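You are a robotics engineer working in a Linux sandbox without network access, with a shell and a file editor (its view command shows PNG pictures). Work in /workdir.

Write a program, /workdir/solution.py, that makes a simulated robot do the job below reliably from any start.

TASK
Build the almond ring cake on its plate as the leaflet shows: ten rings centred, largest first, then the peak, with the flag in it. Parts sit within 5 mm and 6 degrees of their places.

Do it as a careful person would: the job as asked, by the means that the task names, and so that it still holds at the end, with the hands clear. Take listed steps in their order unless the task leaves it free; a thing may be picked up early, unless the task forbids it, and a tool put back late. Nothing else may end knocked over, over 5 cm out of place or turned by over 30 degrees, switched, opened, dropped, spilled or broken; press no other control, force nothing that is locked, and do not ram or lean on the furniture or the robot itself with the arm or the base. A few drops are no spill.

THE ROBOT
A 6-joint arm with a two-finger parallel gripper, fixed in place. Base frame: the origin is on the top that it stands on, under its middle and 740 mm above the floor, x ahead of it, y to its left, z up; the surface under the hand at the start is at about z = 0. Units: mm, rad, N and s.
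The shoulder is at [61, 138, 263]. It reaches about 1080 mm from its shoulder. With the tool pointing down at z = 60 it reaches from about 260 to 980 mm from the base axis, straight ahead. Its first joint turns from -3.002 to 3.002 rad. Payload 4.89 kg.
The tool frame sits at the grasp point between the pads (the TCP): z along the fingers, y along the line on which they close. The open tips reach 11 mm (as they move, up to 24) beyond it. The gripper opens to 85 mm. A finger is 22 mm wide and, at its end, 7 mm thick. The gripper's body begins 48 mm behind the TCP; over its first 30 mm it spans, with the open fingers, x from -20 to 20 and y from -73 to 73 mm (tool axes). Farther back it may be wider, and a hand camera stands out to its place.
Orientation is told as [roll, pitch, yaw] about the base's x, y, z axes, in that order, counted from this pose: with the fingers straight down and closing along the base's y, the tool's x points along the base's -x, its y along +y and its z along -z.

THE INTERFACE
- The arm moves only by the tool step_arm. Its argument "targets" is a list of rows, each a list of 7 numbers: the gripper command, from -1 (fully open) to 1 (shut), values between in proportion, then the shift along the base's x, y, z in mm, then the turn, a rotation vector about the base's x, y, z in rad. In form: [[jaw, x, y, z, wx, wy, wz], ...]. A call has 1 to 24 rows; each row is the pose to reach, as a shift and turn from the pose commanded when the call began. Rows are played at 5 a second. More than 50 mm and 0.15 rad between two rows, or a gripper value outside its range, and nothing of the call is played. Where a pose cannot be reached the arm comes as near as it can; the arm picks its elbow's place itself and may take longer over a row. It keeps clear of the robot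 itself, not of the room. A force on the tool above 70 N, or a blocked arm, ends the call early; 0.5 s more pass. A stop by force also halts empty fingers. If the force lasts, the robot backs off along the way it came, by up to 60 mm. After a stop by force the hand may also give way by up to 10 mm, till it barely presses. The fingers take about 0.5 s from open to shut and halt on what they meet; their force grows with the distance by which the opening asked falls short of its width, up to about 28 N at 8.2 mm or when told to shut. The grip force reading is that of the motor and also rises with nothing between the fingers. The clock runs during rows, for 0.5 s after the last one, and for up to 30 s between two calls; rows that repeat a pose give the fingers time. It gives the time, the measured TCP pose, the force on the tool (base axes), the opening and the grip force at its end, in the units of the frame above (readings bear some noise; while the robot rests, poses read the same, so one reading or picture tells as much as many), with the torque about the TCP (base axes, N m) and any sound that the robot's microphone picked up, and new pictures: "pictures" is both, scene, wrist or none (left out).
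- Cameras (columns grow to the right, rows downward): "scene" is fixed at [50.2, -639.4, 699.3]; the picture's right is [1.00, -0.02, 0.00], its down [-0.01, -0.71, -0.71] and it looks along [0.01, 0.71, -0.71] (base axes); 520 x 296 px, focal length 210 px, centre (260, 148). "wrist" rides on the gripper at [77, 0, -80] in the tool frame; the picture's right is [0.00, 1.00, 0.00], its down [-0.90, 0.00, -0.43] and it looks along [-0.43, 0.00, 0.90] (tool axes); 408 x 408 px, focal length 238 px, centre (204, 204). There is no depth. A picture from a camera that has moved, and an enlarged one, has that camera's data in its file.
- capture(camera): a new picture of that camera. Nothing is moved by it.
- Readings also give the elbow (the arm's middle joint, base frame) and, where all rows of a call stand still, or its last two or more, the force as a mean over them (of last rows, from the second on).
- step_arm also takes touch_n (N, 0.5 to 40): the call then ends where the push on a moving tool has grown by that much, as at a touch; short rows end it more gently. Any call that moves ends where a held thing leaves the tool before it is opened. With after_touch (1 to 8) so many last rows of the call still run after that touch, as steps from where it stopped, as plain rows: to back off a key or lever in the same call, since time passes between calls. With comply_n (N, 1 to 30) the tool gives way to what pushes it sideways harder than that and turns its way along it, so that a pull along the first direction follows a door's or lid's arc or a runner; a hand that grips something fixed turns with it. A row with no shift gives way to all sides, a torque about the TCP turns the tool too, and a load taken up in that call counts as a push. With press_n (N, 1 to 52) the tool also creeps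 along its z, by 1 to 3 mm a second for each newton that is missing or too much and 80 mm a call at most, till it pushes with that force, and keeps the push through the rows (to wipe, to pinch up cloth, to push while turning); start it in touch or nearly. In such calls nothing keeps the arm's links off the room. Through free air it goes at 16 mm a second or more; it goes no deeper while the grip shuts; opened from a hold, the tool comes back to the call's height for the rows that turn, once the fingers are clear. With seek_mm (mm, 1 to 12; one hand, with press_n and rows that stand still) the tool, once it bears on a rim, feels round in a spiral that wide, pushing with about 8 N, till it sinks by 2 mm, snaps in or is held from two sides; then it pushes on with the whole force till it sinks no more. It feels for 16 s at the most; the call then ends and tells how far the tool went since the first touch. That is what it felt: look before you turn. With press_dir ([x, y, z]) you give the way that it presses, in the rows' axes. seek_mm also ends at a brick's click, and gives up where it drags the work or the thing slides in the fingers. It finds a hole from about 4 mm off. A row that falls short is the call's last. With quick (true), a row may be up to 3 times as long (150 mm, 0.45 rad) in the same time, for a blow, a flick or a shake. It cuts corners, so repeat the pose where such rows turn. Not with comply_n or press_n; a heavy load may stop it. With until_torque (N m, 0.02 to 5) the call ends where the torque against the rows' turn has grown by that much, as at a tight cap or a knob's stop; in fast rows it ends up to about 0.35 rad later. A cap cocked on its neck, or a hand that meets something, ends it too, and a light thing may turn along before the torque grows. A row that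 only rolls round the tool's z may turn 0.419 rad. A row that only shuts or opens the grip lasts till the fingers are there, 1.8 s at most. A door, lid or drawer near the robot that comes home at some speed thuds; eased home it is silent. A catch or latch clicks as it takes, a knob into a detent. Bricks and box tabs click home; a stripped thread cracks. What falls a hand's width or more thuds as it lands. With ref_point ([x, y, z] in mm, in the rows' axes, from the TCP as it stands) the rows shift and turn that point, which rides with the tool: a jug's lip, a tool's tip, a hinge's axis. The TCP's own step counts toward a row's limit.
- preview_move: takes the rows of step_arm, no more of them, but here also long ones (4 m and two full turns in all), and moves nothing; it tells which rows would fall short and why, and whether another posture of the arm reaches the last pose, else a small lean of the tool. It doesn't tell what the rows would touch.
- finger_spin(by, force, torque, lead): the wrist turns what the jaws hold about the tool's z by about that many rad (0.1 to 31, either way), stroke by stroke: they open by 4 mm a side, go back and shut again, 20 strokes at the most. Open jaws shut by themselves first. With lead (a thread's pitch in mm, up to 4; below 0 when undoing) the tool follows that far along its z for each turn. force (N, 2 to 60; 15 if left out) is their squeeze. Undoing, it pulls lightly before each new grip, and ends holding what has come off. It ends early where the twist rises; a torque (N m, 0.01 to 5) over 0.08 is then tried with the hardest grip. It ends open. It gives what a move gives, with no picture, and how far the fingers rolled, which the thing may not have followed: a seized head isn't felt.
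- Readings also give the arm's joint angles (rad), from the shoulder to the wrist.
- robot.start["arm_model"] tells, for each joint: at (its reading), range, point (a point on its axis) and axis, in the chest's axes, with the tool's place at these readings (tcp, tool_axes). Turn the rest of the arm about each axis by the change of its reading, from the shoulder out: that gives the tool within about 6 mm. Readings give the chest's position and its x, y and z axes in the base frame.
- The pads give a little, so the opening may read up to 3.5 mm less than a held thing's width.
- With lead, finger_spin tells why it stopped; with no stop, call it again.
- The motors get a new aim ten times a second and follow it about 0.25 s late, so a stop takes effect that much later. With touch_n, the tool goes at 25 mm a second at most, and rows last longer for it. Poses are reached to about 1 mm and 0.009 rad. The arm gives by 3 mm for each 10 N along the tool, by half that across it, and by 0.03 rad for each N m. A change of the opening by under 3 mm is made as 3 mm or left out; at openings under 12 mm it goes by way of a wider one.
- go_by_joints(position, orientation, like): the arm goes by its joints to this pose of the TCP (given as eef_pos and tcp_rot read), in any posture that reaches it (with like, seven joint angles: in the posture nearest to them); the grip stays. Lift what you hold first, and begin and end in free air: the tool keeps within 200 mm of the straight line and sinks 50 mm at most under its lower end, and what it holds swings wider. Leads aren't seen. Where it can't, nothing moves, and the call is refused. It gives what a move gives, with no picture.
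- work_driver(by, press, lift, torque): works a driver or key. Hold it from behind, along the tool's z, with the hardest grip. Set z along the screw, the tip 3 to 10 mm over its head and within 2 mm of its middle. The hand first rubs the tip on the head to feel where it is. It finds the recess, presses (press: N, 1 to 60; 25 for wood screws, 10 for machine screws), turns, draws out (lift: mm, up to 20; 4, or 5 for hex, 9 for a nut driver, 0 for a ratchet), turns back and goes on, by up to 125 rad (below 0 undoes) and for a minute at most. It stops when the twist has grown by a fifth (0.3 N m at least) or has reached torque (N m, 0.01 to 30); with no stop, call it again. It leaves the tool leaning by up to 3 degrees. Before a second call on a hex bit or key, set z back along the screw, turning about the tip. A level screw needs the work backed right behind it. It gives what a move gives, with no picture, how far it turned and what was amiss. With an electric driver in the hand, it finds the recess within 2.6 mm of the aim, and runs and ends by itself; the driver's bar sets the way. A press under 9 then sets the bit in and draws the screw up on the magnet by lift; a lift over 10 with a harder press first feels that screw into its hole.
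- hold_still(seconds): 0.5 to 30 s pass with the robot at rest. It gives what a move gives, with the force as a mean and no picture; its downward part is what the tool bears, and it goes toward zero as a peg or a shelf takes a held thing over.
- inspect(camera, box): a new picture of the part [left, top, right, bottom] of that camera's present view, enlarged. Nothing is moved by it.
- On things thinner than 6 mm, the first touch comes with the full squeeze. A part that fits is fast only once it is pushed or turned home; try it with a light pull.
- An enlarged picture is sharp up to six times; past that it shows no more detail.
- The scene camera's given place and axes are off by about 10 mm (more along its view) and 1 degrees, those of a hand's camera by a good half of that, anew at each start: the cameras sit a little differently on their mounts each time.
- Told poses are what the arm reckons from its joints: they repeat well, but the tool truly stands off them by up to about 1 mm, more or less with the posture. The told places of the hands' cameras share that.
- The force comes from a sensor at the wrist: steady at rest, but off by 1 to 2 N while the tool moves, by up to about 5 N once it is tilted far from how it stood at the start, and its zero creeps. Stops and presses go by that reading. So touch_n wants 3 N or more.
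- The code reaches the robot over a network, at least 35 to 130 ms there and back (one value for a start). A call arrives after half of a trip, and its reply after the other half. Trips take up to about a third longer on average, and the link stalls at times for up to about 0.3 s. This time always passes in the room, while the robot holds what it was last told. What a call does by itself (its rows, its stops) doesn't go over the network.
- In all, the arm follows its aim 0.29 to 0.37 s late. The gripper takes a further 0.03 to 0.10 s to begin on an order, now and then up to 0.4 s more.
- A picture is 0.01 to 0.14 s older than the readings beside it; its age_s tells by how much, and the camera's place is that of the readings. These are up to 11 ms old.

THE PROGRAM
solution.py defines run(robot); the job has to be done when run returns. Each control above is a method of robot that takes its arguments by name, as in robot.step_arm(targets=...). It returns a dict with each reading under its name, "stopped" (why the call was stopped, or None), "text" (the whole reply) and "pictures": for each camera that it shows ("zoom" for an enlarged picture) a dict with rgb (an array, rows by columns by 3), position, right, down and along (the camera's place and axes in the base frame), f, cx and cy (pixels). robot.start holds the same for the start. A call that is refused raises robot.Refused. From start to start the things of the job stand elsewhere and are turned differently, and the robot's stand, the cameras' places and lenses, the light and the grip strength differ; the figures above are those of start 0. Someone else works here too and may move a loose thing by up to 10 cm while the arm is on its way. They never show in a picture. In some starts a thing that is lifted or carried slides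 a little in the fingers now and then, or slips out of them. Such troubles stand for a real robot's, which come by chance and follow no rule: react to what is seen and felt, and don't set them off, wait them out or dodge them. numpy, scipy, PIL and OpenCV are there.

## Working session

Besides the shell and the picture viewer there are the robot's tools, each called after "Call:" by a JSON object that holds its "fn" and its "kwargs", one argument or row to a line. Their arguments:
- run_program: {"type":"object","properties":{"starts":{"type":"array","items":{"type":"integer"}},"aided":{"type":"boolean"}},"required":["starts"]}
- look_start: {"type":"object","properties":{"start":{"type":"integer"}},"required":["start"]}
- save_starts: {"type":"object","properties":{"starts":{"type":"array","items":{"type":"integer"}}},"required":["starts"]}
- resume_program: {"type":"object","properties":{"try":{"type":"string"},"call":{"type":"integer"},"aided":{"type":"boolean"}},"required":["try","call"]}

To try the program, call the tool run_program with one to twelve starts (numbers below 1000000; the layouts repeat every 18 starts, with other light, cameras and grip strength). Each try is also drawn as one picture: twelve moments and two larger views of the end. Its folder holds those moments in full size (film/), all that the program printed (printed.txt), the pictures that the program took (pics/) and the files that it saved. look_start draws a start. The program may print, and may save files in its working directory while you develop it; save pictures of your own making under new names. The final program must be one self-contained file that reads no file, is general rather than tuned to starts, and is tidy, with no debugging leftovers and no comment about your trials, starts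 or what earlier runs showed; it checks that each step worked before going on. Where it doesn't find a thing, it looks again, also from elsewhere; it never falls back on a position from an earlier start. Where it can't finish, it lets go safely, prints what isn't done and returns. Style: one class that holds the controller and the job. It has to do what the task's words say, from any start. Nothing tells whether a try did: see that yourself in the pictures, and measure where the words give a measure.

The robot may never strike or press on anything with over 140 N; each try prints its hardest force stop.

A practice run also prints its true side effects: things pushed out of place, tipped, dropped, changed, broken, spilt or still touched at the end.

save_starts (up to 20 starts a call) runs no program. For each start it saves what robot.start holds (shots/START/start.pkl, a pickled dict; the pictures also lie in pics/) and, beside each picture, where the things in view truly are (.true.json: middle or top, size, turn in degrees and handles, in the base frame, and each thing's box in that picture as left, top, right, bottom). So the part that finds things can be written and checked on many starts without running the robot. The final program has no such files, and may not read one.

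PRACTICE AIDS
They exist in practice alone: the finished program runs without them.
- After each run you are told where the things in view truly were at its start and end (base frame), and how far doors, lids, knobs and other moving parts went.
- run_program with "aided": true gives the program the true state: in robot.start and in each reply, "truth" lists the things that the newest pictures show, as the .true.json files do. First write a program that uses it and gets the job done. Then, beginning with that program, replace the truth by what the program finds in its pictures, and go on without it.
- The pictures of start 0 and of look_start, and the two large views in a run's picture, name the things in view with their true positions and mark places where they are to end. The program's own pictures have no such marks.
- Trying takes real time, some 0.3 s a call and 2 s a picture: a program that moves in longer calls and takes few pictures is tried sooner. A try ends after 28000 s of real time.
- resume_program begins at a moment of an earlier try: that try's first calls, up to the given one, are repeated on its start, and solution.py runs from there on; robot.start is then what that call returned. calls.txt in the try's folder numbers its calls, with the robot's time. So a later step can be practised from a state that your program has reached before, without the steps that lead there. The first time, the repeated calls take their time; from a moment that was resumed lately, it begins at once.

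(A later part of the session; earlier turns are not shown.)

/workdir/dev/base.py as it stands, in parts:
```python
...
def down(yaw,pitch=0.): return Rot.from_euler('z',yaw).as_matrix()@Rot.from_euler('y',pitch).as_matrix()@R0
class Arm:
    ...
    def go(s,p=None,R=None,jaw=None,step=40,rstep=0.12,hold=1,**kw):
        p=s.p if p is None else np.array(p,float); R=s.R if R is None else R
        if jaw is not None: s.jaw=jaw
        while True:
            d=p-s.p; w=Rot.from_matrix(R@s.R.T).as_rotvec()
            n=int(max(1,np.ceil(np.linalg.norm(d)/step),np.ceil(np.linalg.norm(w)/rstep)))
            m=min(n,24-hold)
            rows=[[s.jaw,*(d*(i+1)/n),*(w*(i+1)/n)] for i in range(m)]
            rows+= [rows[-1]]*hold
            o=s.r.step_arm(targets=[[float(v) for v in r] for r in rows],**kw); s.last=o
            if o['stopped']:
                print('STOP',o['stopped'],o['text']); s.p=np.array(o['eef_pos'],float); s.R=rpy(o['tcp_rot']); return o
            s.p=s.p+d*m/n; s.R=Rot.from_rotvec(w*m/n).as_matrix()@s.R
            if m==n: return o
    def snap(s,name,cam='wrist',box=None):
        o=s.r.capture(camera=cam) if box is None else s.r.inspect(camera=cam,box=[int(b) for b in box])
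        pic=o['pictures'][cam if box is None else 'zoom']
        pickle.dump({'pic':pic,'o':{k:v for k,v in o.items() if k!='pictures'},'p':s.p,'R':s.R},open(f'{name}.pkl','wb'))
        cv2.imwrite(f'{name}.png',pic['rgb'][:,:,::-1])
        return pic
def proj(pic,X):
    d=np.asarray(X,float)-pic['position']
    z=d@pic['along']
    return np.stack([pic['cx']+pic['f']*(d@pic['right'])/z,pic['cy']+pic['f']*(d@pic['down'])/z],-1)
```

Call:
{"fn": "run_program", "kwargs": {
  "starts": [0],
  "aided": true
}}

```text
start 0: the program ran to its end; ended at 31 s after 27 calls; force stops 0; side effects: none; picture: runs/003_start0/film.png
truly, at the start (base frame, mm): footed cake plate middle [650.0, -73.0, 15.0], turned 145.0 degrees; almond ring middle [408.0, -377.0, 16.0], turned -41.0 degrees; almond ring middle [942.0, 152.0, 16.0], turned 44.0 degrees; almond ring middle [240.0, -252.0, 16.0], turned 47.0 degrees; almond ring middle [555.0, -284.0, 16.0], turned -117.0 degrees; almond ring middle [822.0, 17.0, 16.0], turned 44.0 degrees; almond ring middle [811.0, 315.0, 16.0], turned 44.0 degrees; almond ring middle [774.0, 172.0, 16.0], turned 44.0 degrees; almond ring middle [398.0, -192.0, 16.0], turned -77.0 degrees; almond ring middle [329.0, -86.0, 16.0], turned -51.0 degrees; almond ring middle [725.0, 81.0, 16.0], turned 44.0 degrees; almond peak middle [841.0, 221.0, 21.0], turned -151.0 degrees; cake flag middle [677.0, 128.0, 12.0], turned -127.0 degrees; ring cake leaflet middle [414.0, 235.0, 133.0], turned 37.0 degrees; right cooling board middle [816.0, 164.0, 14.0], turned 44.0 degrees
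truly, at the end (base frame, mm): footed cake plate middle [650.0, -73.0, 15.0], turned 145.0 degrees; almond ring middle [408.0, -377.0, 16.0], turned -41.0 degrees; almond ring middle [942.0, 152.0, 16.0], turned 44.0 degrees; almond ring middle [240.0, -252.0, 16.0], turned 47.0 degrees; almond ring middle [555.0, -284.0, 16.0], turned -117.0 degrees; almond ring middle [822.0, 17.0, 16.0], turned 44.0 degrees; almond ring middle [811.0, 315.0, 16.0], turned 44.0 degrees; almond ring middle [774.0, 172.0, 16.0], turned 44.0 degrees; almond ring middle [725.0, 81.0, 16.0], turned 44.0 degrees; almond peak middle [841.0, 221.0, 21.0], turned -151.0 degrees; cake flag middle [677.0, 128.0, 12.0], turned -127.0 degrees; left cooling board middle [414.0, -237.0, 4.0], turned 45.0 degrees
t': 0, 'foot_top_z': [8.0, 24.0]}, {'name': 'almond ring', 'centre': [822.0, 17.0, 16.0], 'size': [99.0, 99.0, 16.0], 'yaw': 44.0, 'tilt': 0, 'foot_top_z': [8.0, 24.0]}, {'name': 'almond ring', 'centre': [811.0, 315.0, 16.0], 'size': [89.0, 89.0, 16.0], 'yaw': 44.0, 'tilt': 0, 'foot_top_z': [8.0, 24.0]}, {'name': 'almond ring', 'centre': [774.0, 172.0, 16.0], 'size': [79.0, 79.0, 16.0], 'yaw': 44.0, 'tilt': 0, 'foot_top_z': [8.0, 24.0]}, {'name': 'almond ring', 'centre': [398.0, -192.0, 16.0], 'size': [69.0, 69.0, 16.0], 'yaw': -77.0, 'tilt': 0, 'foot_top_z': [8.0, 24.0]}, {'name': 'almond ring', 'centre': [329.0, -86.0, 16.0], 'size': [59.0, 59.0, 16.0], 'yaw': -51.0, 'tilt': 0, 'foot_top_z': [8.0, 24.0]}, {'name': 'almond ring', 'centre': [725.0, 81.0, 16.0], 'size': [48.0, 48.0, 16.0], 'yaw': 44.0, 'tilt': 0, 'foot_top_z': [8.0, 24.0]}, {'name': 'almond peak', 'centre': [841.0, 221.0, 21.0], 'size': [38.0, 38.0, 25.0], 'yaw': -151.0, 'tilt': 0, 'foot_top_z': [8.0, 33.0]}, {'name': 'cake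 flag', 'centre': [677.0, 128.0, 12.0], 'size': [42.0, 13.0, 66.0], 'yaw': -127.0, 'tilt': 90, 'foot_top_z': [2.0, 22.0]}, {'name': 'ring cake leaflet', 'centre': [414.0, 235.0, 133.0], 'size': [420.0, 193.0, 265.0], 'yaw': 37.0, 'tilt': 0, 'foot_top_z': [0.0, 265.0]}, {'name': 'right cooling board', 'centre': [816.0, 164.0, 14.0], 'size': [310.0, 340.0, 28.0], 'yaw': 44.0, 'tilt': 0, 'foot_top_z': [0.0, 28.0]}]
clock: 2.0
eef_pos: [650.2, -50.4, 349.7]
tcp_rot: [0.0, 0.0, 0.0]
contact_force: [-0.4, 0.5, 0.7]
moment: [-0.08, -0.05, 0.0]
opening: 85.1
gripper_force: 0.1
joint angles: [-0.312, 0.223, 0.0, 1.567, 1.791, 1.571, -0.314]
elbow: [152.0, -22.0, 677.0]
joints allow a turn about the tool's z of: [3.316, -2.618]
chest position: [-0.0, 0.0, 263.0]
chest axes: [[1.0, -0.0001, 0.0], [0.0001, 1.0, 0.0], [0.0, 0.0, 1.0]]
dict_keys(['stopped', 'text', 'clock', 'eef_pos', 'tcp_rot', 'contact_force', 'moment', 'opening', 'gripper_force', 'joint angles', 'elbow', "joints allow a turn about the tool's z of", 'chest position', 'chest axes', 'truth', 'pictures'])
clock: 30.4
eef_pos: [407.9, -377.2, 70.1]
tcp_rot: [-0.001, -0.6, 0.0]
contact_force: [1.0, 0.7, 2.8]
moment: [-0.08, 0.4, -0.08]
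opening: 85.1
gripper_force: 0.1
joint angles: [-1.375, 0.51, 0.0, 2.363, 3.007, 0.984, -1.333]
elbow: [107.0, -202.1, 634.1]
joints allow a turn about the tool's z of: [4.363, -1.571]
chest position: [-0.0, 0.0, 263.0]
chest axes: [[1.0, -0.0001, 0.0], [0.0001, 1.0, 0.0], [0.0, 0.0, 1.0]]
```

```bash
cd /workdir; ls runs/003_start0 runs/003_start0/*/; cat runs/003_start0/calls.txt | head -40; python3 -c "
import cv2,glob
for f in sorted(glob.glob('runs/003_start0/*.png')): print(f,cv2.imread(f).shape)"
```

```text
runs/003_start0:
calls.txt
film
film.png
flag.pkl
flag.png
flagz.pkl
flagz.png
leaf.pkl
leaf.png
leaf_scene.pkl
leaf_scene.png
leafz1.pkl
leafz1.png
leafz2.pkl
leafz2.png
leafz3.pkl
leafz3.png
leafz4.pkl
leafz4.png
peak.pkl
peak.png
peak2.pkl
peak2.png
peak2z.pkl
peak2z.png
peakz.pkl
peakz.png
pics
plate.pkl
plate.png
printed.txt
ring.pkl
ring.png
ring2.pkl
ring2.png
ring3.pkl
ring3.png
solution.py

runs/003_start0/film/:
00_0s.png
01_7s.png
02_7s.png
03_12s.png
04_12s.png
05_19s.png
06_19s.png
07_24s.png
08_24s.png
09_30s.png
10_30s.png
11_31s.png

runs/003_start0/pics/:
000_scene.json
000_scene.png
000_wrist.json
000_wrist.png
001_zoom.json
001_zoom.png
005_wrist.json
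005_wrist.png
006_zoom.json
006_zoom.png
007_zoom.json
007_zoom.png
008_zoom.json
008_zoom.png
009_zoom.json
009_zoom.png
014_wrist.json
014_wrist.png
015_zoom.json
015_zoom.png
018_wrist.json
018_wrist.png
019_zoom.json
019_zoom.png
021_wrist.json
021_wrist.png
022_zoom.json
022_zoom.png
025_wrist.json
025_wrist.png
027_wrist.json
027_wrist.png
029_wrist.json
029_wrist.png
032_wrist.json
032_wrist.png
1 0.1 s inspect
2 2.0 s step_arm
3 6.9 s step_arm
4 7.0 s capture
5 7.1 s inspect
6 7.2 s inspect
7 7.3 s inspect
8 7.5 s inspect
9 12.4 s step_arm
10 14.4 s step_arm
11 16.8 s step_arm
12 16.9 s capture
13 17.0 s inspect
14 18.9 s step_arm
15 19.0 s capture
16 19.1 s inspect
17 21.0 s step_arm
18 21.1 s capture
19 21.2 s inspect
20 23.9 s step_arm
21 24.0 s capture
22 27.0 s step_arm
23 27.1 s capture
24 28.4 s step_arm
25 28.5 s capture
26 30.4 s step_arm
27 30.5 s capture
runs/003_start0/film.png (1000, 1280, 3)
runs/003_start0/flag.png (408, 408, 3)
runs/003_start0/flagz.png (408, 408, 3)
runs/003_start0/leaf.png (408, 408, 3)
runs/003_start0/leaf_scene.png (296, 520, 3)
runs/003_start0/leafz1.png (408, 408, 3)
runs/003_start0/leafz2.png (408, 408, 3)
runs/003_start0/leafz3.png (408, 408, 3)
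runs/003_start0/leafz4.png (408, 408, 3)
runs/003_start0/peak.png (408, 408, 3)
runs/003_start0/peak2.png (408, 408, 3)
runs/003_start0/peak2z.png (408, 408, 3)
runs/003_start0/peakz.png (408, 408, 3)
runs/003_start0/plate.png (408, 408, 3)
runs/003_start0/ring.png (408, 408, 3)
runs/003_start0/ring2.png (408, 408, 3)
runs/003_start0/ring3.png (408, 408, 3)
```

View /workdir/runs/003_start0/film.png

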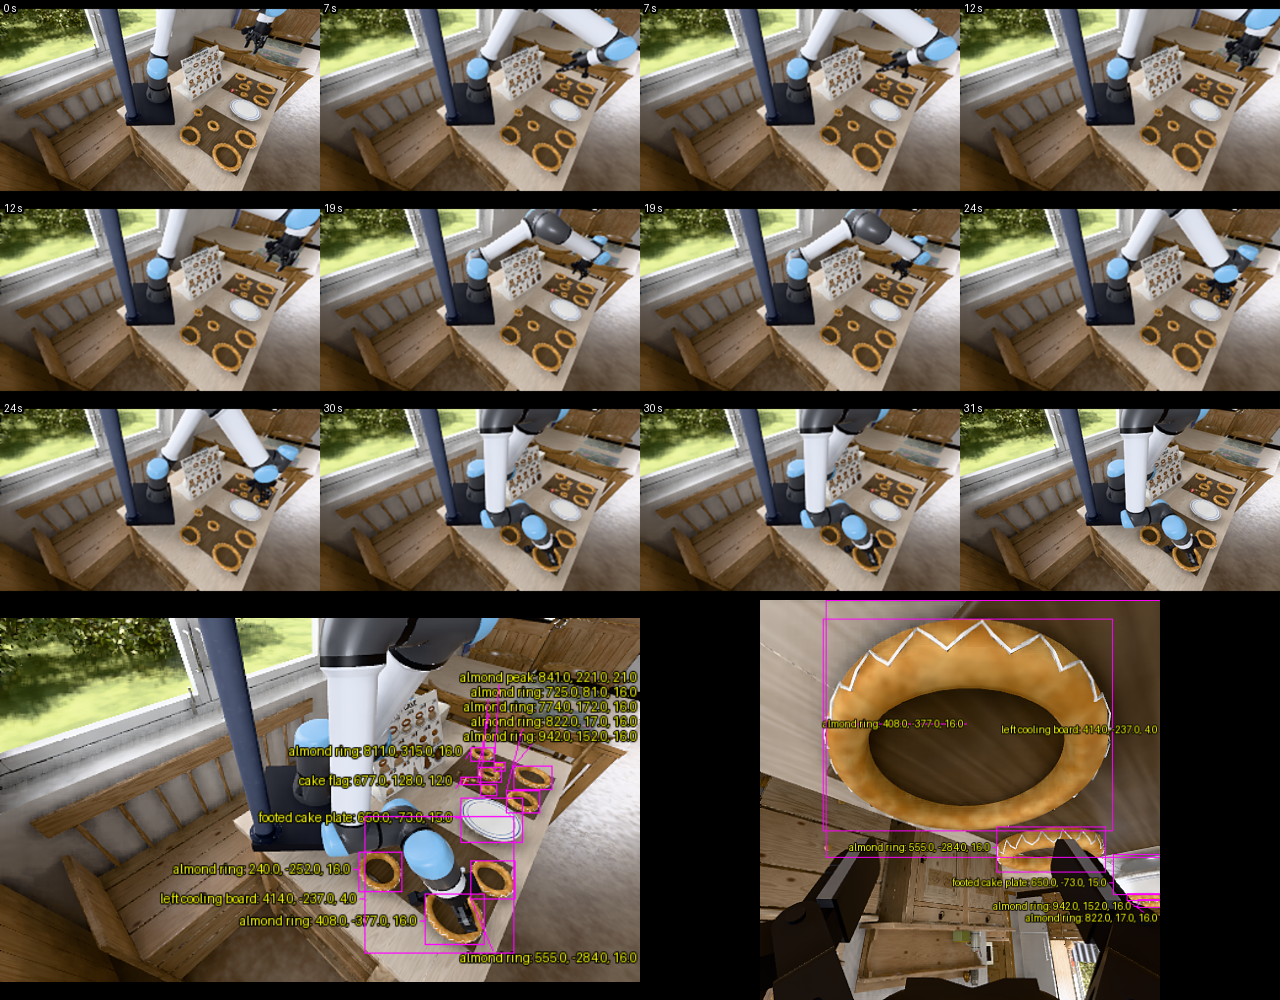

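```bash
cd /workdir; cat > dev/mont.py <<'E'
import sys,cv2,numpy as np
out,cols,sc=sys.argv[1],int(sys.argv[2]),float(sys.argv[3])
ims=[cv2.imread(f) for f in sys.argv[4:]]
h=max(i.shape[0] for i in ims);w=max(i.shape[1] for i in ims)
L=[]
for i,f in zip(ims,sys.argv[4:]):
    c=np.zeros((h,w,3),np.uint8);c[:i.shape[0],:i.shape[1]]=i
    c=cv2.resize(c,None,fx=sc,fy=sc,interpolation=cv2.INTER_AREA if sc<1 else cv2.INTER_CUBIC)
    cv2.putText(c,f.split('/')[-1][:-4],(3,12),0,0.45,(0,255,0),1);L.append(c)
while len(L)%cols: L.append(L[0]*0)
cv2.imwrite(out,np.vstack([np.hstack(L[i:i+cols]) for i in range(0,len(L),cols)]))
E
cd runs/003_start0; python3 ../../dev/mont.py ../../dev/m.png 3 1.2 leaf.png leafz[1-4].png leaf_scene.png;  python3 ../../dev/mont.py ../../dev/m2.png 3 1 flag.png flagz.png peak.png peakz.png peak2z.png plate.png ring.png ring2.png ring3.png
```

```text
(no output)
```

View /workdir/dev/m.png

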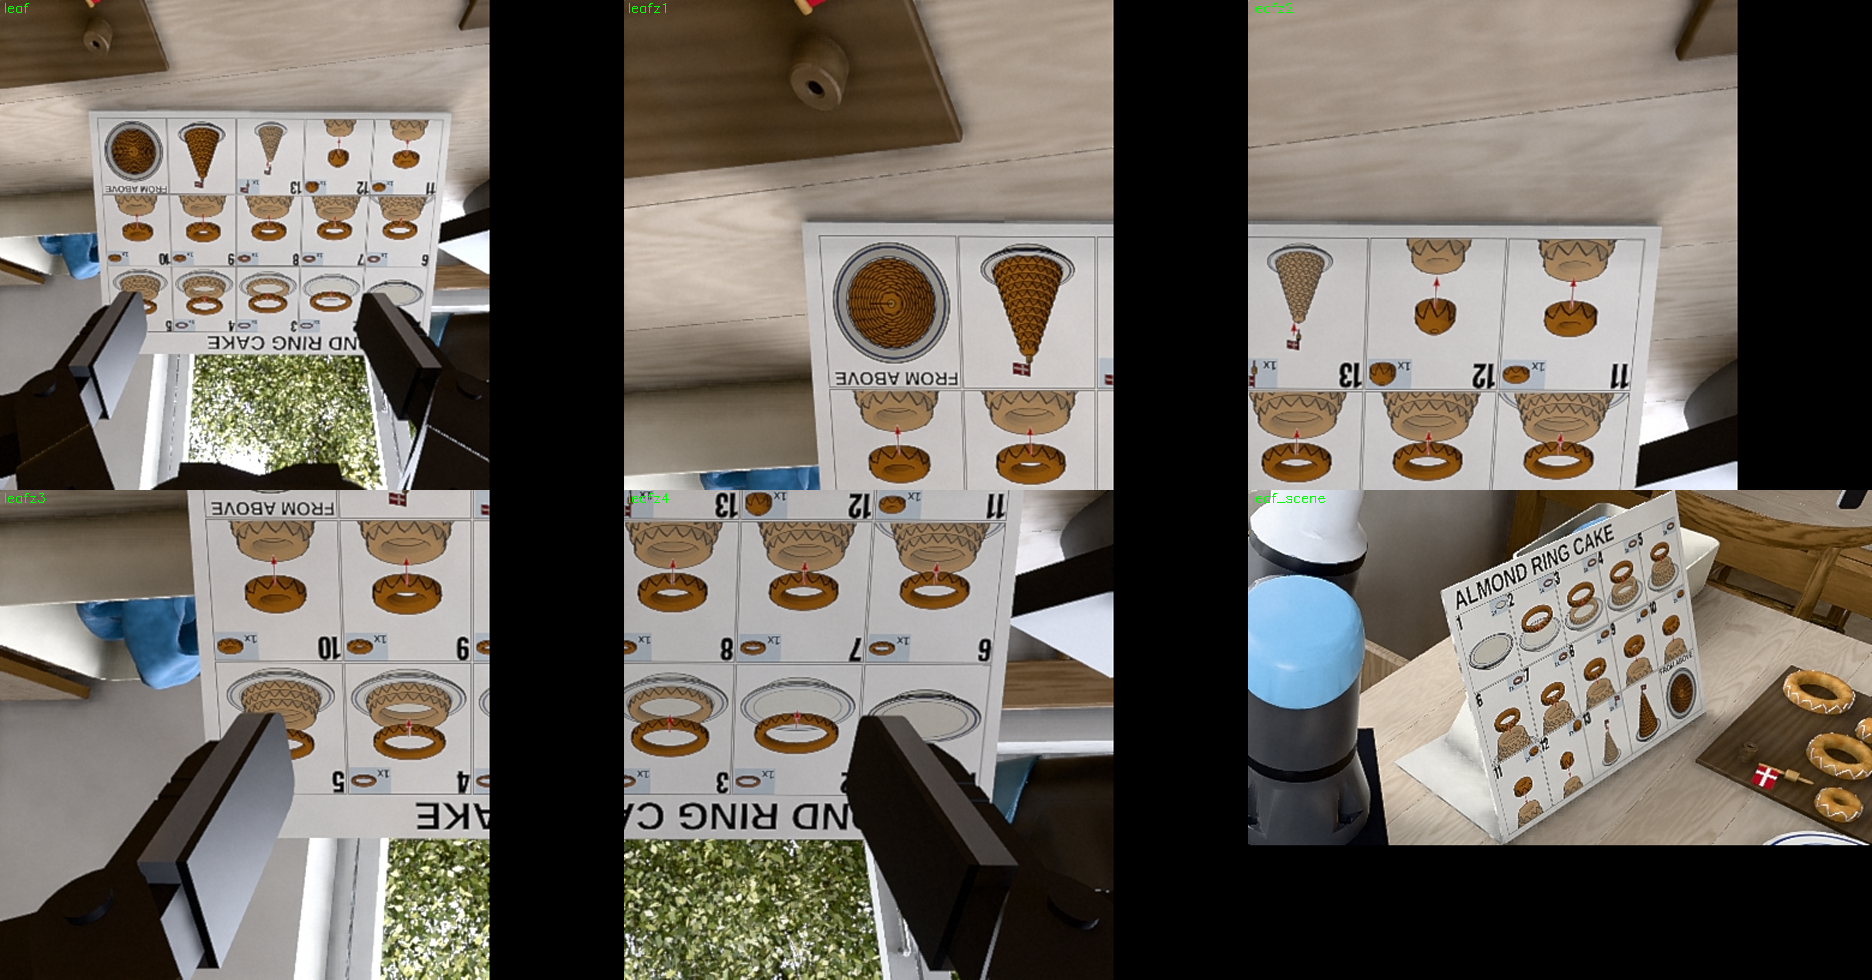

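View /workdir/dev/m2.png

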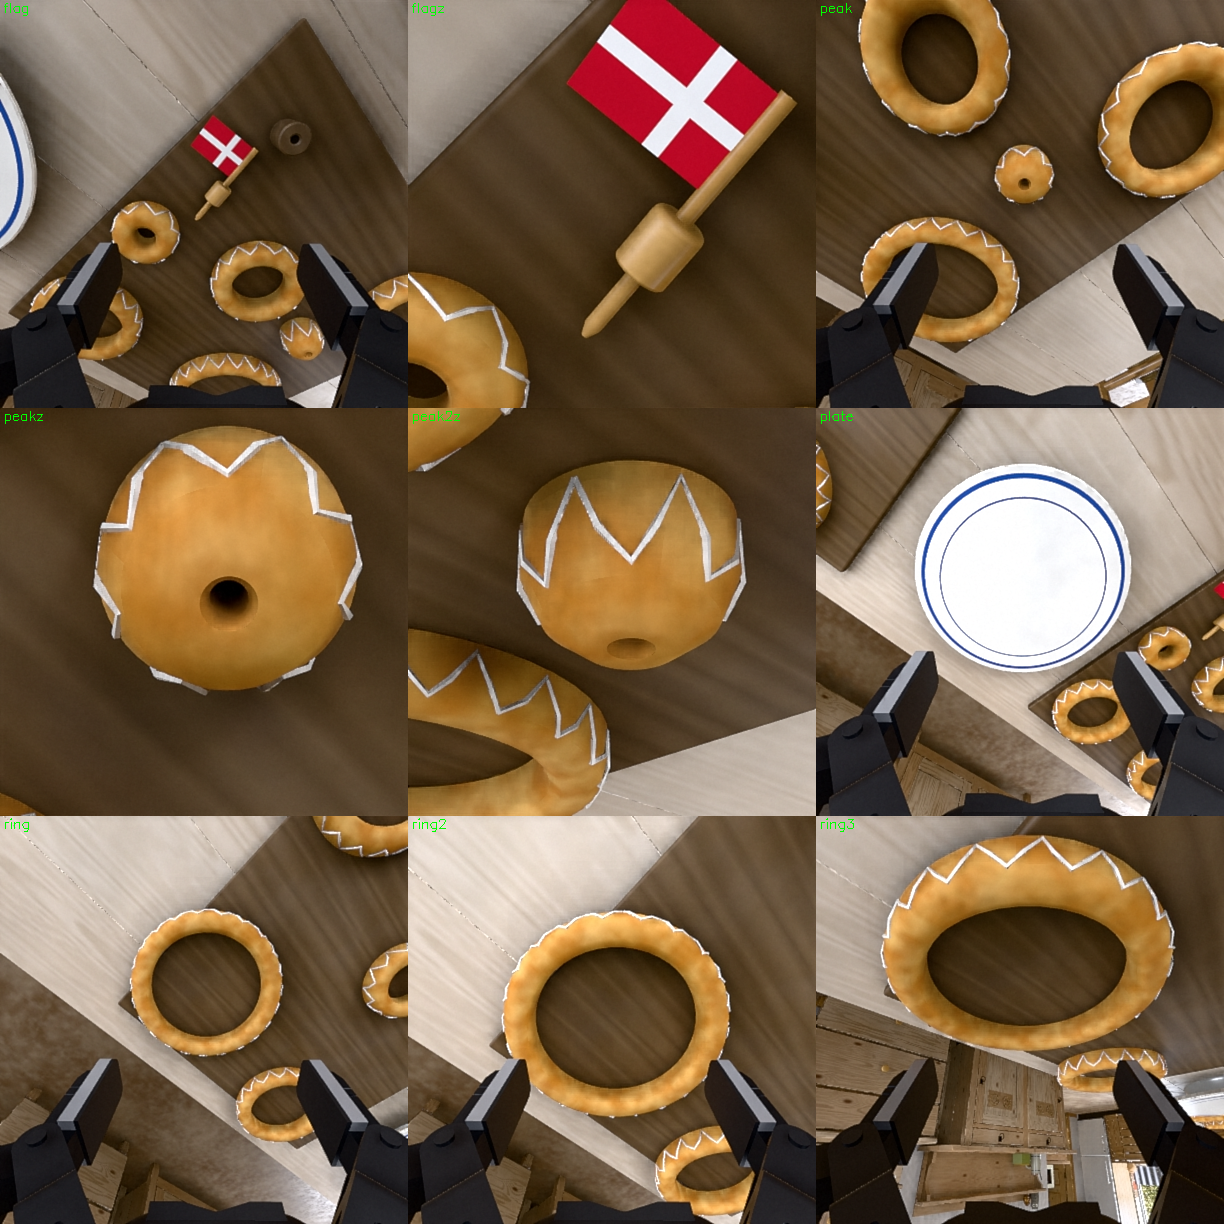

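```bash
cd /workdir; cat dev/base.py > solution.py; cat >> solution.py <<'E'
def jaw(w): return 1-2*w/85.
def show(o,tag=''):
    print(tag,o['clock'],o['eef_pos'],o['tcp_rot'],'F',o['contact_force'],'M',o['moment'],'open',o['opening'],o['gripper_force'],o['stopped'],o.get('sound'))
def run(robot):
    a=Arm(robot)
    a.go([650,-50,350])
    a.go([450,-270,200])
    a.go([650,-190,60])
    for w in (85,70,55,40,25,13,0):
        a.go([650,-200,32],down(np.pi/2),jaw=jaw(w),hold=4); show(a.last,'pre')
        o=a.go([650,-200,0],step=2,touch_n=3); show(o,f'touch {w}')
        o=robot.hold_still(seconds=0.5); show(o)
        a.go([650,-200,32])
        a.snap(f'fing{w}')
    # side views of ring
    a.go([408,-377,150],down(0),jaw=jaw(40))
    c=np.array([408,-377,16.])
    g=c+np.array([0,59,0])
    a.go([g[0],g[1],70],down(0))
    a.snap('pre')
    o=a.go([g[0],g[1],34],step=5,touch_n=4); show(o,'down')
    for w in (30,25,22,19,16,13):
        o=a.go(jaw=jaw(w),hold=2); show(o,f'close {w}')
    a.snap('held0')
    o=a.go([g[0],g[1],100],step=15,hold=3); show(o,'lift')
    a.snap('held1')
    o=robot.capture(camera='scene'); print([t for t in o['truth'] if t['size'][0]==139])
    a.snap('heldscene','scene',[330,190,420,275])
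    o=a.go([650,-73+59,100],step=25,hold=3); show(o,'over')
    a.snap('held2'); 
    o=robot.capture(camera='scene'); print([t for t in o['truth'] if t['size'][0]==139])
    o=a.go([650,-73+59,70],step=25,hold=3); show(o,'over')
    o=a.go([650,-73+59,45],step=2,touch_n=3); show(o,'touch')
    o=robot.hold_still(seconds=0.5); show(o)
    a.snap('held3')
    o=a.go(jaw=jaw(32),hold=3); show(o,'open')
    a.go([650,-73+59,120]);a.go([650,-73,140],jaw=-1)
    a.snap('placed')
    o=robot.capture(camera='scene'); print([t for t in o['truth'] if t['size'][0]in (139,190)])
E
```

```text
(no output)
```

Call:
{"fn": "run_program", "kwargs": {
  "starts": [0],
  "aided": true
}}

```text
start 0: the program ran to its end; ended at 88 s after 65 calls; force stops 0; side effects: none; picture: runs/004_start0/film.png
truly, at the start (base frame, mm): footed cake plate middle [650.0, -73.0, 15.0], turned 145.0 degrees; almond ring middle [408.0, -377.0, 16.0], turned -41.0 degrees; almond ring middle [942.0, 152.0, 16.0], turned 44.0 degrees; almond ring middle [240.0, -252.0, 16.0], turned 47.0 degrees; almond ring middle [555.0, -284.0, 16.0], turned -117.0 degrees; almond ring middle [822.0, 17.0, 16.0], turned 44.0 degrees; almond ring middle [811.0, 315.0, 16.0], turned 44.0 degrees; almond ring middle [774.0, 172.0, 16.0], turned 44.0 degrees; almond ring middle [398.0, -192.0, 16.0], turned -77.0 degrees; almond ring middle [329.0, -86.0, 16.0], turned -51.0 degrees; almond ring middle [725.0, 81.0, 16.0], turned 44.0 degrees; almond peak middle [841.0, 221.0, 21.0], turned -151.0 degrees; cake flag middle [677.0, 128.0, 12.0], turned -127.0 degrees; ring cake leaflet middle [414.0, 235.0, 133.0], turned 37.0 degrees; right cooling board middle [816.0, 164.0, 14.0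], turned 44.0 degrees
truly, at the end (base frame, mm): footed cake plate middle [650.0, -73.0, 15.0], turned 145.0 degrees; almond ring middle [422.0, -313.0, 16.0], turned -41.0 degrees; almond ring middle [942.0, 152.0, 16.0], turned 44.0 degrees; almond ring middle [240.0, -252.0, 16.0], turned 47.0 degrees; almond ring middle [555.0, -284.0, 16.0], turned -117.0 degrees; almond ring middle [822.0, 17.0, 16.0], turned 44.0 degrees; almond ring middle [811.0, 315.0, 16.0], turned 44.0 degrees; almond ring middle [774.0, 172.0, 16.0], turned 44.0 degrees; almond ring middle [398.0, -192.0, 16.0], turned -77.0 degrees; almond ring middle [329.0, -86.0, 16.0], turned -51.0 degrees; almond ring middle [725.0, 81.0, 16.0], turned 44.0 degrees; cake flag middle [677.0, 128.0, 12.0], turned -127.0 degrees; left cooling board middle [414.0, -237.0, 4.0], turned 45.0 degrees; right cooling board middle [816.0, 164.0, 14.0], turned 44.0 degrees; ring cake leaflet middle [416.0, 235.0, 133.0], turned 37.0 degrees
6, 33.9] [-0.002, 0.002, 0.004] F [0.3, 0.1, 0.5] M [-0.01, 0.04, 0.01] open 18.7 0.0 None None
close 16 68.2 [408.5, -317.6, 33.9] [-0.002, 0.002, 0.002] F [0.1, -0.1, 0.5] M [0.01, 0.02, 0.02] open 16.0 0.0 None None
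close 13 69.5 [408.5, -317.6, 33.8] [-0.002, 0.002, 0.002] F [0.5, 0.4, 1.0] M [-0.06, 0.08, 0.01] open 12.8 0.1 None None
lift 71.9 [408.2, -318.2, 99.8] [-0.002, 0.002, 0.002] F [-0.4, -0.2, -0.3] M [0.03, -0.06, -0.01] open 12.8 0.0 None None
[{'name': 'almond ring', 'centre': [422.0, -313.0, 16.0], 'size': [139.0, 139.0, 16.0], 'yaw': -41.0, 'tilt': 0, 'foot_top_z': [8.0, 24.0]}]
over 76.8 [650.5, -13.4, 100.0] [-0.002, 0.002, 0.004] F [-0.5, -0.4, 0.3] M [0.05, -0.07, 0.01] open 12.8 0.0 None None
[{'name': 'almond ring', 'centre': [422.0, -313.0, 16.0], 'size': [139.0, 139.0, 16.0], 'yaw': -41.0, 'tilt': 0, 'foot_top_z': [8.0, 24.0]}]
over 78.7 [650.4, -13.5, 70.3] [-0.002, 0.002, 0.002] F [-0.6, 0.1, 1.1] M [-0.01, -0.08, 0.01] open 12.8 0.1 None None
STOP stopped in row 11: the force on the tool changed by as much as was asked; the commanded pose now lies on the row's line, as far along as the tool got clock: 81.5
eef_pos: [650.6, -13.4, 54.3]
tcp_rot: [-0.002, 0.002, 0.004]
contact_force: [-0.1, -0.4, 0.6]
moment: [0.06, -0.01, 0.01]
opening: 12.8
gripper_force: 0.0
joint angles: [-0.251, 0.607, 0.0, 1.897, 2.505, 1.573, -0.253]
elbow: [297.1, -53.0, 612.1]
joints allow a turn about the tool's z of: [3.316, -2.793]
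chest position: [-0.0, 0.0, 263.0]
chest axes: [[1.0, 0.0, 0.0], [0.0, 1.0, 0.0], [0.0, 0.0, 1.0]]
stopped in row 11: the force on the tool changed by as much as was asked; the commanded pose now lies on the row's line, as far along as the tool got
touch 81.5 [650.6, -13.4, 54.3] [-0.002, 0.002, 0.004] F [-0.1, -0.4, 0.6] M [0.06, -0.01, 0.01] open 12.8 0.0 stopped in row 11: the force on the tool changed by as much as was asked; the commanded pose now lies on the row's line, as far along as the tool got None
 82.6 [650.7, -13.4, 54.3] [-0.002, 0.002, 0.004] F [-0.8, -0.1, 2.6] M [0.04, -0.01, 0.02] open 12.8 0.0 None None
open 84.8 [650.7, -13.4, 54.2] [-0.002, 0.002, 0.004] F [-0.3, -0.1, 1.0] M [0.01, -0.05, 0.01] open 32.0 0.1 None None
[{'name': 'footed cake plate', 'centre': [650.0, -73.0, 15.0], 'size': [190.0, 190.0, 30.0], 'yaw': 145.0, 'tilt': 0, 'foot_top_z': [0.0, 30.0]}, {'name': 'almond ring', 'centre': [422.0, -313.0, 16.0], 'size': [139.0, 139.0, 16.0], 'yaw': -41.0, 'tilt': 0, 'foot_top_z': [8.0, 24.0]}]
```

```bash
cd /workdir; d=$(ls -d runs/*|tail -1); echo $d; grep -v -E "^(clock|eef_pos|tcp_rot|contact_f|moment|opening|gripper_f|joint|elbow|chest)" $d/printed.txt | cut -c1-260; cd $d; python3 ../../dev/mont.py ../../dev/m.png 3 1 fing40.png fing13.png pre.png held0.png held1.png heldscene.png held2.png held3.png placed.png
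```

```text
runs/004_start0
pre 11.2 [650.3, -199.9, 32.1] [0.003, -0.001, 1.57] F [-0.7, 0.5, 0.7] M [-0.08, -0.09, 0.02] open 85.1 0.1 None None
STOP stopped in row 9: the force on the tool changed by as much as was asked; the commanded pose now lies on the row's line, as far along as the tool got clock: 13.7
stopped in row 9: the force on the tool changed by as much as was asked; the commanded pose now lies on the row's line, as far along as the tool got
touch 85 13.7 [650.2, -199.6, 18.5] [0.005, -0.001, 1.569] F [-0.6, 0.3, 1.4] M [-0.01, -0.05, 0.0] open 85.1 0.3 stopped in row 9: the force on the tool changed by as much as was asked; the commanded pose now lies on the row's line, as far along as the tool g
 14.8 [650.2, -199.7, 18.6] [0.003, -0.001, 1.569] F [-0.4, 0.0, 1.0] M [0.03, -0.03, 0.0] open 85.1 0.3 None None
pre 17.7 [649.5, -200.2, 32.0] [-0.009, 0.0, 1.571] F [-0.2, -0.2, 0.1] M [0.03, -0.03, -0.01] open 70.0 0.0 None None
STOP stopped in row 10: the force on the tool changed by as much as was asked; the commanded pose now lies on the row's line, as far along as the tool got clock: 20.3
stopped in row 10: the force on the tool changed by as much as was asked; the commanded pose now lies on the row's line, as far along as the tool got
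touch 70 20.3 [650.2, -200.0, 16.7] [-0.007, 0.0, 1.571] F [0.0, -0.3, 1.5] M [0.02, -0.03, 0.01] open 70.0 0.1 stopped in row 10: the force on the tool changed by as much as was asked; the commanded pose now lies on the row's line, as far along as the tool go
 21.4 [650.1, -200.0, 16.7] [-0.007, 0.0, 1.571] F [0.0, -0.3, 1.1] M [0.02, 0.0, 0.01] open 70.0 0.2 None None
pre 24.4 [650.1, -199.8, 32.2] [0.0, 0.0, 1.57] F [-0.1, 0.4, 0.1] M [-0.06, -0.01, 0.0] open 55.3 0.1 None None
STOP stopped in row 8: the force on the tool changed by as much as was asked; the commanded pose now lies on the row's line, as far along as the tool got clock: 26.6
stopped in row 8: the force on the tool changed by as much as was asked; the commanded pose now lies on the row's line, as far along as the tool got
touch 55 26.6 [650.0, -200.4, 20.0] [0.0, 0.0, 1.57] F [0.0, -0.3, 1.2] M [0.03, 0.02, 0.0] open 55.3 0.1 stopped in row 8: the force on the tool changed by as much as was asked; the commanded pose now lies on the row's line, as far along as the tool got None
 27.8 [650.1, -200.4, 20.0] [0.0, 0.0, 1.57] F [-0.2, 0.0, 1.0] M [-0.02, -0.02, 0.0] open 55.3 0.1 None None
pre 30.9 [650.1, -199.6, 31.6] [0.0, 0.0, 1.57] F [-0.2, -0.4, -0.1] M [0.04, -0.03, -0.01] open 40.0 0.0 None None
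STOP stopped in row 7: the force on the tool changed by as much as was asked; the commanded pose now lies on the row's line, as far along as the tool got clock: 32.9
stopped in row 7: the force on the tool changed by as much as was asked; the commanded pose now lies on the row's line, as far along as the tool got
touch 40 32.9 [649.8, -199.5, 22.4] [0.0, 0.0, 1.57] F [-0.4, -0.6, 1.0] M [0.03, -0.07, 0.0] open 40.3 0.1 stopped in row 7: the force on the tool changed by as much as was asked; the commanded pose now lies on the row's line, as far along as the tool got Non
 34.0 [649.8, -199.3, 22.4] [0.0, 0.0, 1.57] F [0.0, -0.4, 0.6] M [0.05, -0.01, 0.01] open 40.0 0.1 None None
pre 37.1 [649.9, -200.7, 32.3] [0.0, 0.0, 1.57] F [-0.4, 0.2, 0.0] M [-0.04, -0.04, -0.01] open 25.2 0.1 None None
STOP stopped in row 6: the force on the tool changed by as much as was asked; the commanded pose now lies on the row's line, as far along as the tool got clock: 39.0
stopped in row 6: the force on the tool changed by as much as was asked; the commanded pose now lies on the row's line, as far along as the tool got
touch 25 39.0 [650.0, -200.6, 23.7] [0.0, 0.0, 1.57] F [-0.5, 0.1, 0.6] M [-0.01, -0.05, 0.02] open 25.2 0.0 stopped in row 6: the force on the tool changed by as much as was asked; the commanded pose now lies on the row's line, as far along as the tool got No
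 40.1 [650.0, -200.6, 23.7] [0.0, 0.0, 1.57] F [-0.3, 0.1, 0.2] M [-0.01, -0.01, 0.02] open 25.2 0.1 None None
pre 43.2 [649.8, -199.3, 32.1] [0.0, 0.0, 1.57] F [0.0, -0.1, -0.3] M [0.02, 0.0, -0.01] open 13.1 0.0 None None
STOP stopped in row 6: the force on the tool changed by as much as was asked; the commanded pose now lies on the row's line, as far along as the tool got clock: 45.1
stopped in row 6: the force on the tool changed by as much as was asked; the commanded pose now lies on the row's line, as far along as the tool got
touch 13 45.1 [649.7, -199.4, 24.5] [0.0, 0.0, 1.57] F [-0.1, 0.2, 1.5] M [-0.01, -0.01, 0.01] open 13.1 0.1 stopped in row 6: the force on the tool changed by as much as was asked; the commanded pose now lies on the row's line, as far along as the tool got No
 46.2 [649.8, -199.4, 24.5] [0.0, 0.0, 1.57] F [0.0, 0.1, 1.1] M [-0.01, 0.01, 0.02] open 13.1 0.1 None None
pre 49.3 [649.9, -200.6, 31.8] [0.0, 0.0, 1.57] F [0.1, 0.0, 0.0] M [0.0, 0.01, 0.0] open 0.0 21.1 None None
STOP stopped in row 6: the force on the tool changed by as much as was asked; the commanded pose now lies on the row's line, as far along as the tool got clock: 51.1
stopped in row 6: the force on the tool changed by as much as was asked; the commanded pose now lies on the row's line, as far along as the tool got
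touch 0 51.1 [649.6, -200.5, 23.8] [0.0, 0.0, 1.57] F [-0.4, 0.0, 0.9] M [0.02, -0.04, 0.0] open 0.0 20.8 stopped in row 6: the force on the tool changed by as much as was asked; the commanded pose now lies on the row's line, as far along as the tool got None
 52.2 [649.6, -200.5, 23.8] [0.0, 0.0, 1.57] F [-0.4, -0.1, 0.7] M [0.02, -0.03, 0.01] open 0.0 20.9 None None
down 61.2 [408.5, -317.7, 34.0] [-0.002, 0.002, 0.004] F [0.2, 0.0, 0.5] M [-0.01, 0.02, 0.02] open 40.0 0.0 None None
close 30 62.8 [408.5, -317.7, 34.0] [-0.002, 0.002, 0.004] F [0.4, 0.1, 0.8] M [-0.02, 0.06, 0.01] open 30.1 0.1 None None
close 25 64.3 [408.5, -317.7, 34.0] [-0.002, 0.002, 0.004] F [0.5, -0.4, 0.8] M [0.05, 0.06, 0.01] open 24.8 0.0 None None
close 22 65.6 [408.5, -317.6, 33.9] [-0.002, 0.002, 0.004] F [0.3, 0.0, 0.5] M [-0.01, 0.04, 0.01] open 22.0 0.1 None None
close 19 66.9 [408.5, -317.6, 33.9] [-0.002, 0.002, 0.004] F [0.3, 0.1, 0.5] M [-0.01, 0.04, 0.01] open 18.7 0.0 None None
close 16 68.2 [408.5, -317.6, 33.9] [-0.002, 0.002, 0.002] F [0.1, -0.1, 0.5] M [0.01, 0.02, 0.02] open 16.0 0.0 None None
close 13 69.5 [408.5, -317.6, 33.8] [-0.002, 0.002, 0.002] F [0.5, 0.4, 1.0] M [-0.06, 0.08, 0.01] open 12.8 0.1 None None
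lift 71.9 [408.2, -318.2, 99.8] [-0.002, 0.002, 0.002] F [-0.4, -0.2, -0.3] M [0.03, -0.06, -0.01] open 12.8 0.0 None None
[{'name': 'almond ring', 'centre': [422.0, -313.0, 16.0], 'size': [139.0, 139.0, 16.0], 'yaw': -41.0, 'tilt': 0, 'foot_top_z': [8.0, 24.0]}]
over 76.8 [650.5, -13.4, 100.0] [-0.002, 0.002, 0.004] F [-0.5, -0.4, 0.3] M [0.05, -0.07, 0.01] open 12.8 0.0 None None
[{'name': 'almond ring', 'centre': [422.0, -313.0, 16.0], 'size': [139.0, 139.0, 16.0], 'yaw': -41.0, 'tilt': 0, 'foot_top_z': [8.0, 24.0]}]
over 78.7 [650.4, -13.5, 70.3] [-0.002, 0.002, 0.002] F [-0.6, 0.1, 1.1] M [-0.01, -0.08, 0.01] open 12.8 0.1 None None
STOP stopped in row 11: the force on the tool changed by as much as was asked; the commanded pose now lies on the row's line, as far along as the tool got clock: 81.5
stopped in row 11: the force on the tool changed by as much as was asked; the commanded pose now lies on the row's line, as far along as the tool got
touch 81.5 [650.6, -13.4, 54.3] [-0.002, 0.002, 0.004] F [-0.1, -0.4, 0.6] M [0.06, -0.01, 0.01] open 12.8 0.0 stopped in row 11: the force on the tool changed by as much as was asked; the commanded pose now lies on the row's line, as far along as the tool got
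 82.6 [650.7, -13.4, 54.3] [-0.002, 0.002, 0.004] F [-0.8, -0.1, 2.6] M [0.04, -0.01, 0.02] open 12.8 0.0 None None
open 84.8 [650.7, -13.4, 54.2] [-0.002, 0.002, 0.004] F [-0.3, -0.1, 1.0] M [0.01, -0.05, 0.01] open 32.0 0.1 None None
[{'name': 'footed cake plate', 'centre': [650.0, -73.0, 15.0], 'size': [190.0, 190.0, 30.0], 'yaw': 145.0, 'tilt': 0, 'foot_top_z': [0.0, 30.0]}, {'name': 'almond ring', 'centre': [422.0, -313.0, 16.0], 'size': [139.0, 139.0, 16.0], 'yaw': -41.0, 'tilt': 0, 'f
```

View /workdir/dev/m.png

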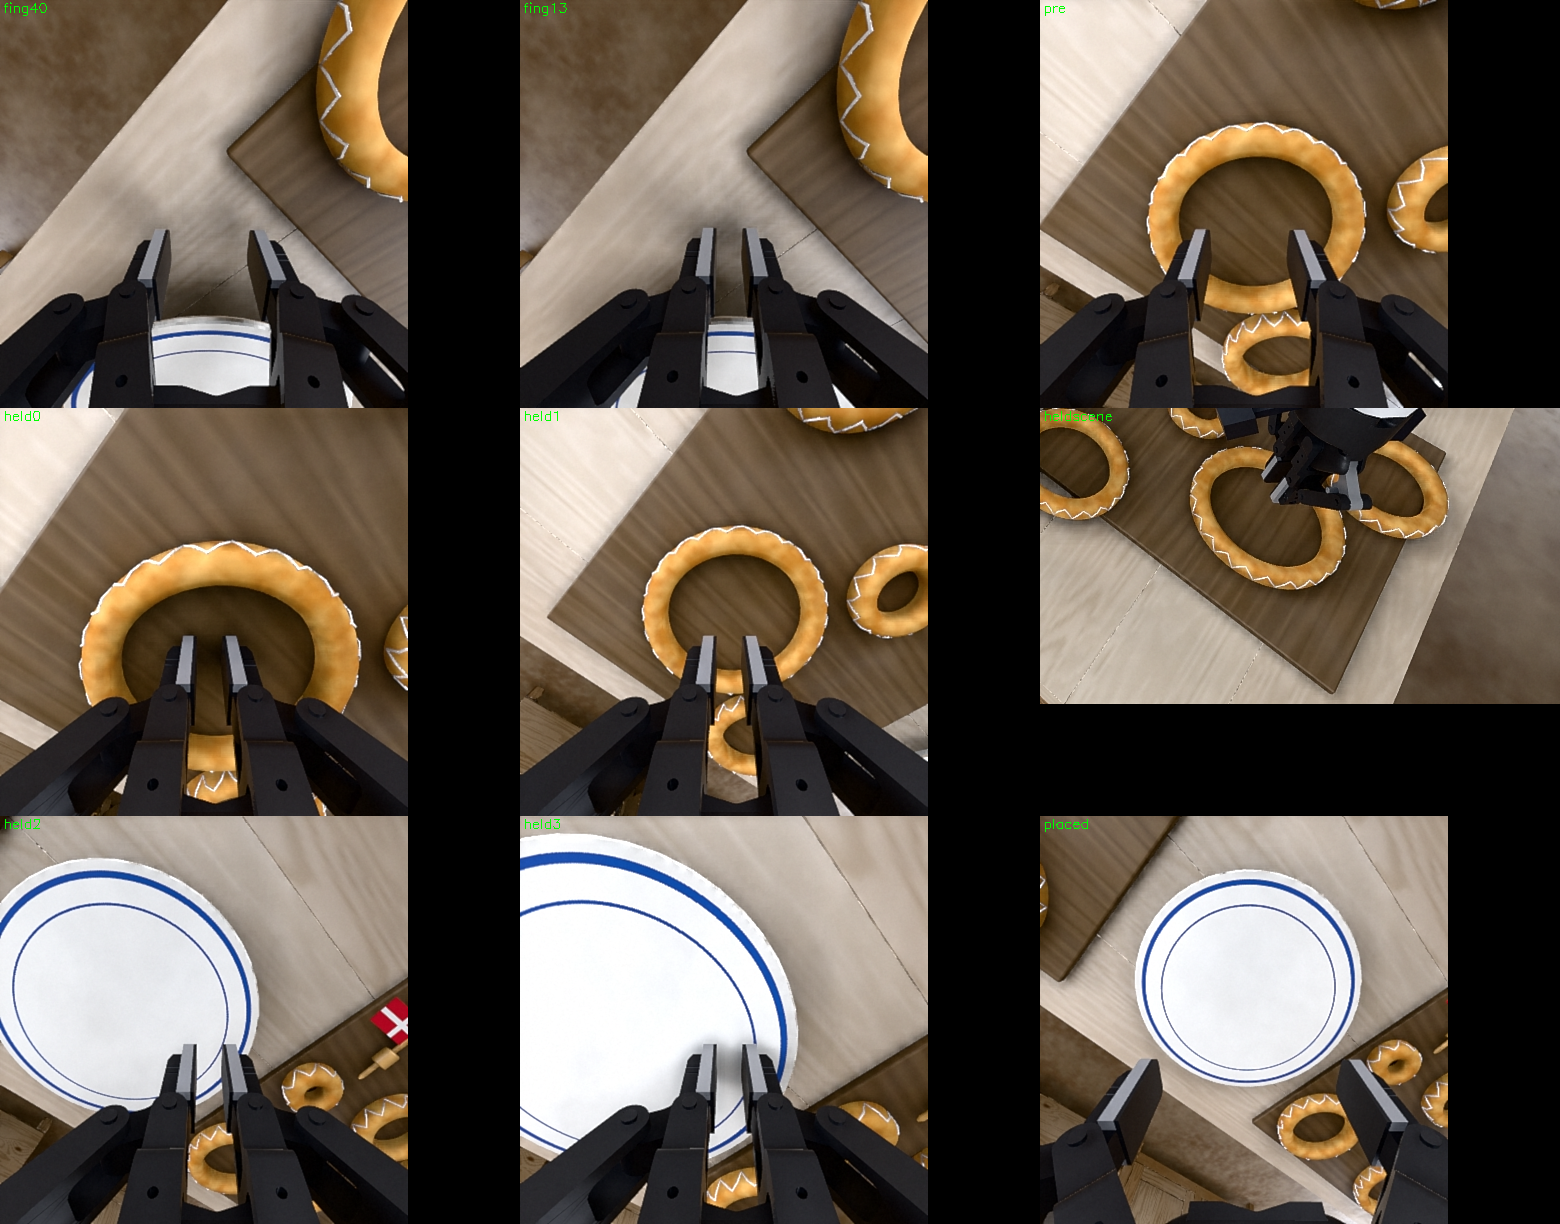

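```bash
cd /workdir; sed -i "s/print('STOP',o\['stopped'\],o\['text'\]); //" dev/base.py; cat >> dev/base.py <<'E'
def jaw(w): return 1-2*w/85.
def show(o,tag=''):
    print(tag,o['clock'],o['eef_pos'],o['tcp_rot'],'F',o['contact_force'],'M',o['moment'],'open',o['opening'],o['gripper_force'],(o['stopped'] or '')[:60],o.get('sound') or '')
def tru(robot,size,cam='wrist'):
    o=robot.capture(camera=cam)
    t=[t for t in o['truth'] if t.get('size',[0])[0]==size]
    print('   truth',[(x['centre'],x['yaw'],x['tilt'],x['foot_top_z']) for x in t])
    return np.array(t[0]['centre']) if t else None
E
cat dev/base.py > solution.py; cat >> solution.py <<'E'
def run(robot):
    a=Arm(robot)
    a.go([650,-50,350])
    top=30.
    for D,(x,y) in ((139,(408,-377)),(119,(240,-252))):
        a.go([x,y,130],down(0),jaw=jaw(40))
        a.go([x,y,70]); c=tru(robot,D)
        g=c+np.array([0,-(D/2-10),0])
        a.go([g[0],g[1],70],down(0))
        a.snap(f'pre{D}'); c=tru(robot,D)
        g=c+np.array([0,-(D/2-10),0])
        o=a.go([g[0],g[1],34],step=5,touch_n=4); show(o,'down')
        for w in (25,22,19,16,13,10):
            o=a.go(jaw=jaw(w),hold=2); show(o,f'close {w}')
        a.snap(f'held0{D}')
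        o=a.go([g[0],g[1],100],step=15,hold=3); show(o,'lift')
        a.snap(f'held1{D}'); tru(robot,D)
        u=proj(robot.start['pictures']['scene'],[c[0],c[1],90])
        a.snap(f'heldscene{D}','scene',[u[0]-44,u[1]-25,u[0]+44,u[1]+25])
        P=np.array([650,-73-(D/2-10)])
        o=a.go([*P,120],step=25,hold=3); show(o,'over')
        a.snap(f'held2{D}'); tru(robot,D)
        o=a.go([*P,top+40],step=25,hold=3); show(o,'over')
        o=a.go([*P,top+15],step=2,touch_n=3); show(o,'touch')
        o=robot.hold_still(seconds=0.5); show(o)
        a.snap(f'held3{D}');tru(robot,D)
        o=a.go(jaw=jaw(32),hold=3); show(o,'open')
        a.go([*P,120]);a.go([650,-73,140],jaw=-1)
        a.snap(f'placed{D}')
        tru(robot,D); tru(robot,420,'scene')
        top+=16
E
cat > dev/last.sh <<'E'
#!/bin/bash
ls -d /workdir/runs/*|tail -${1:-1}|head -1
E
chmod +x dev/last.sh
```

```text
(no output)
```

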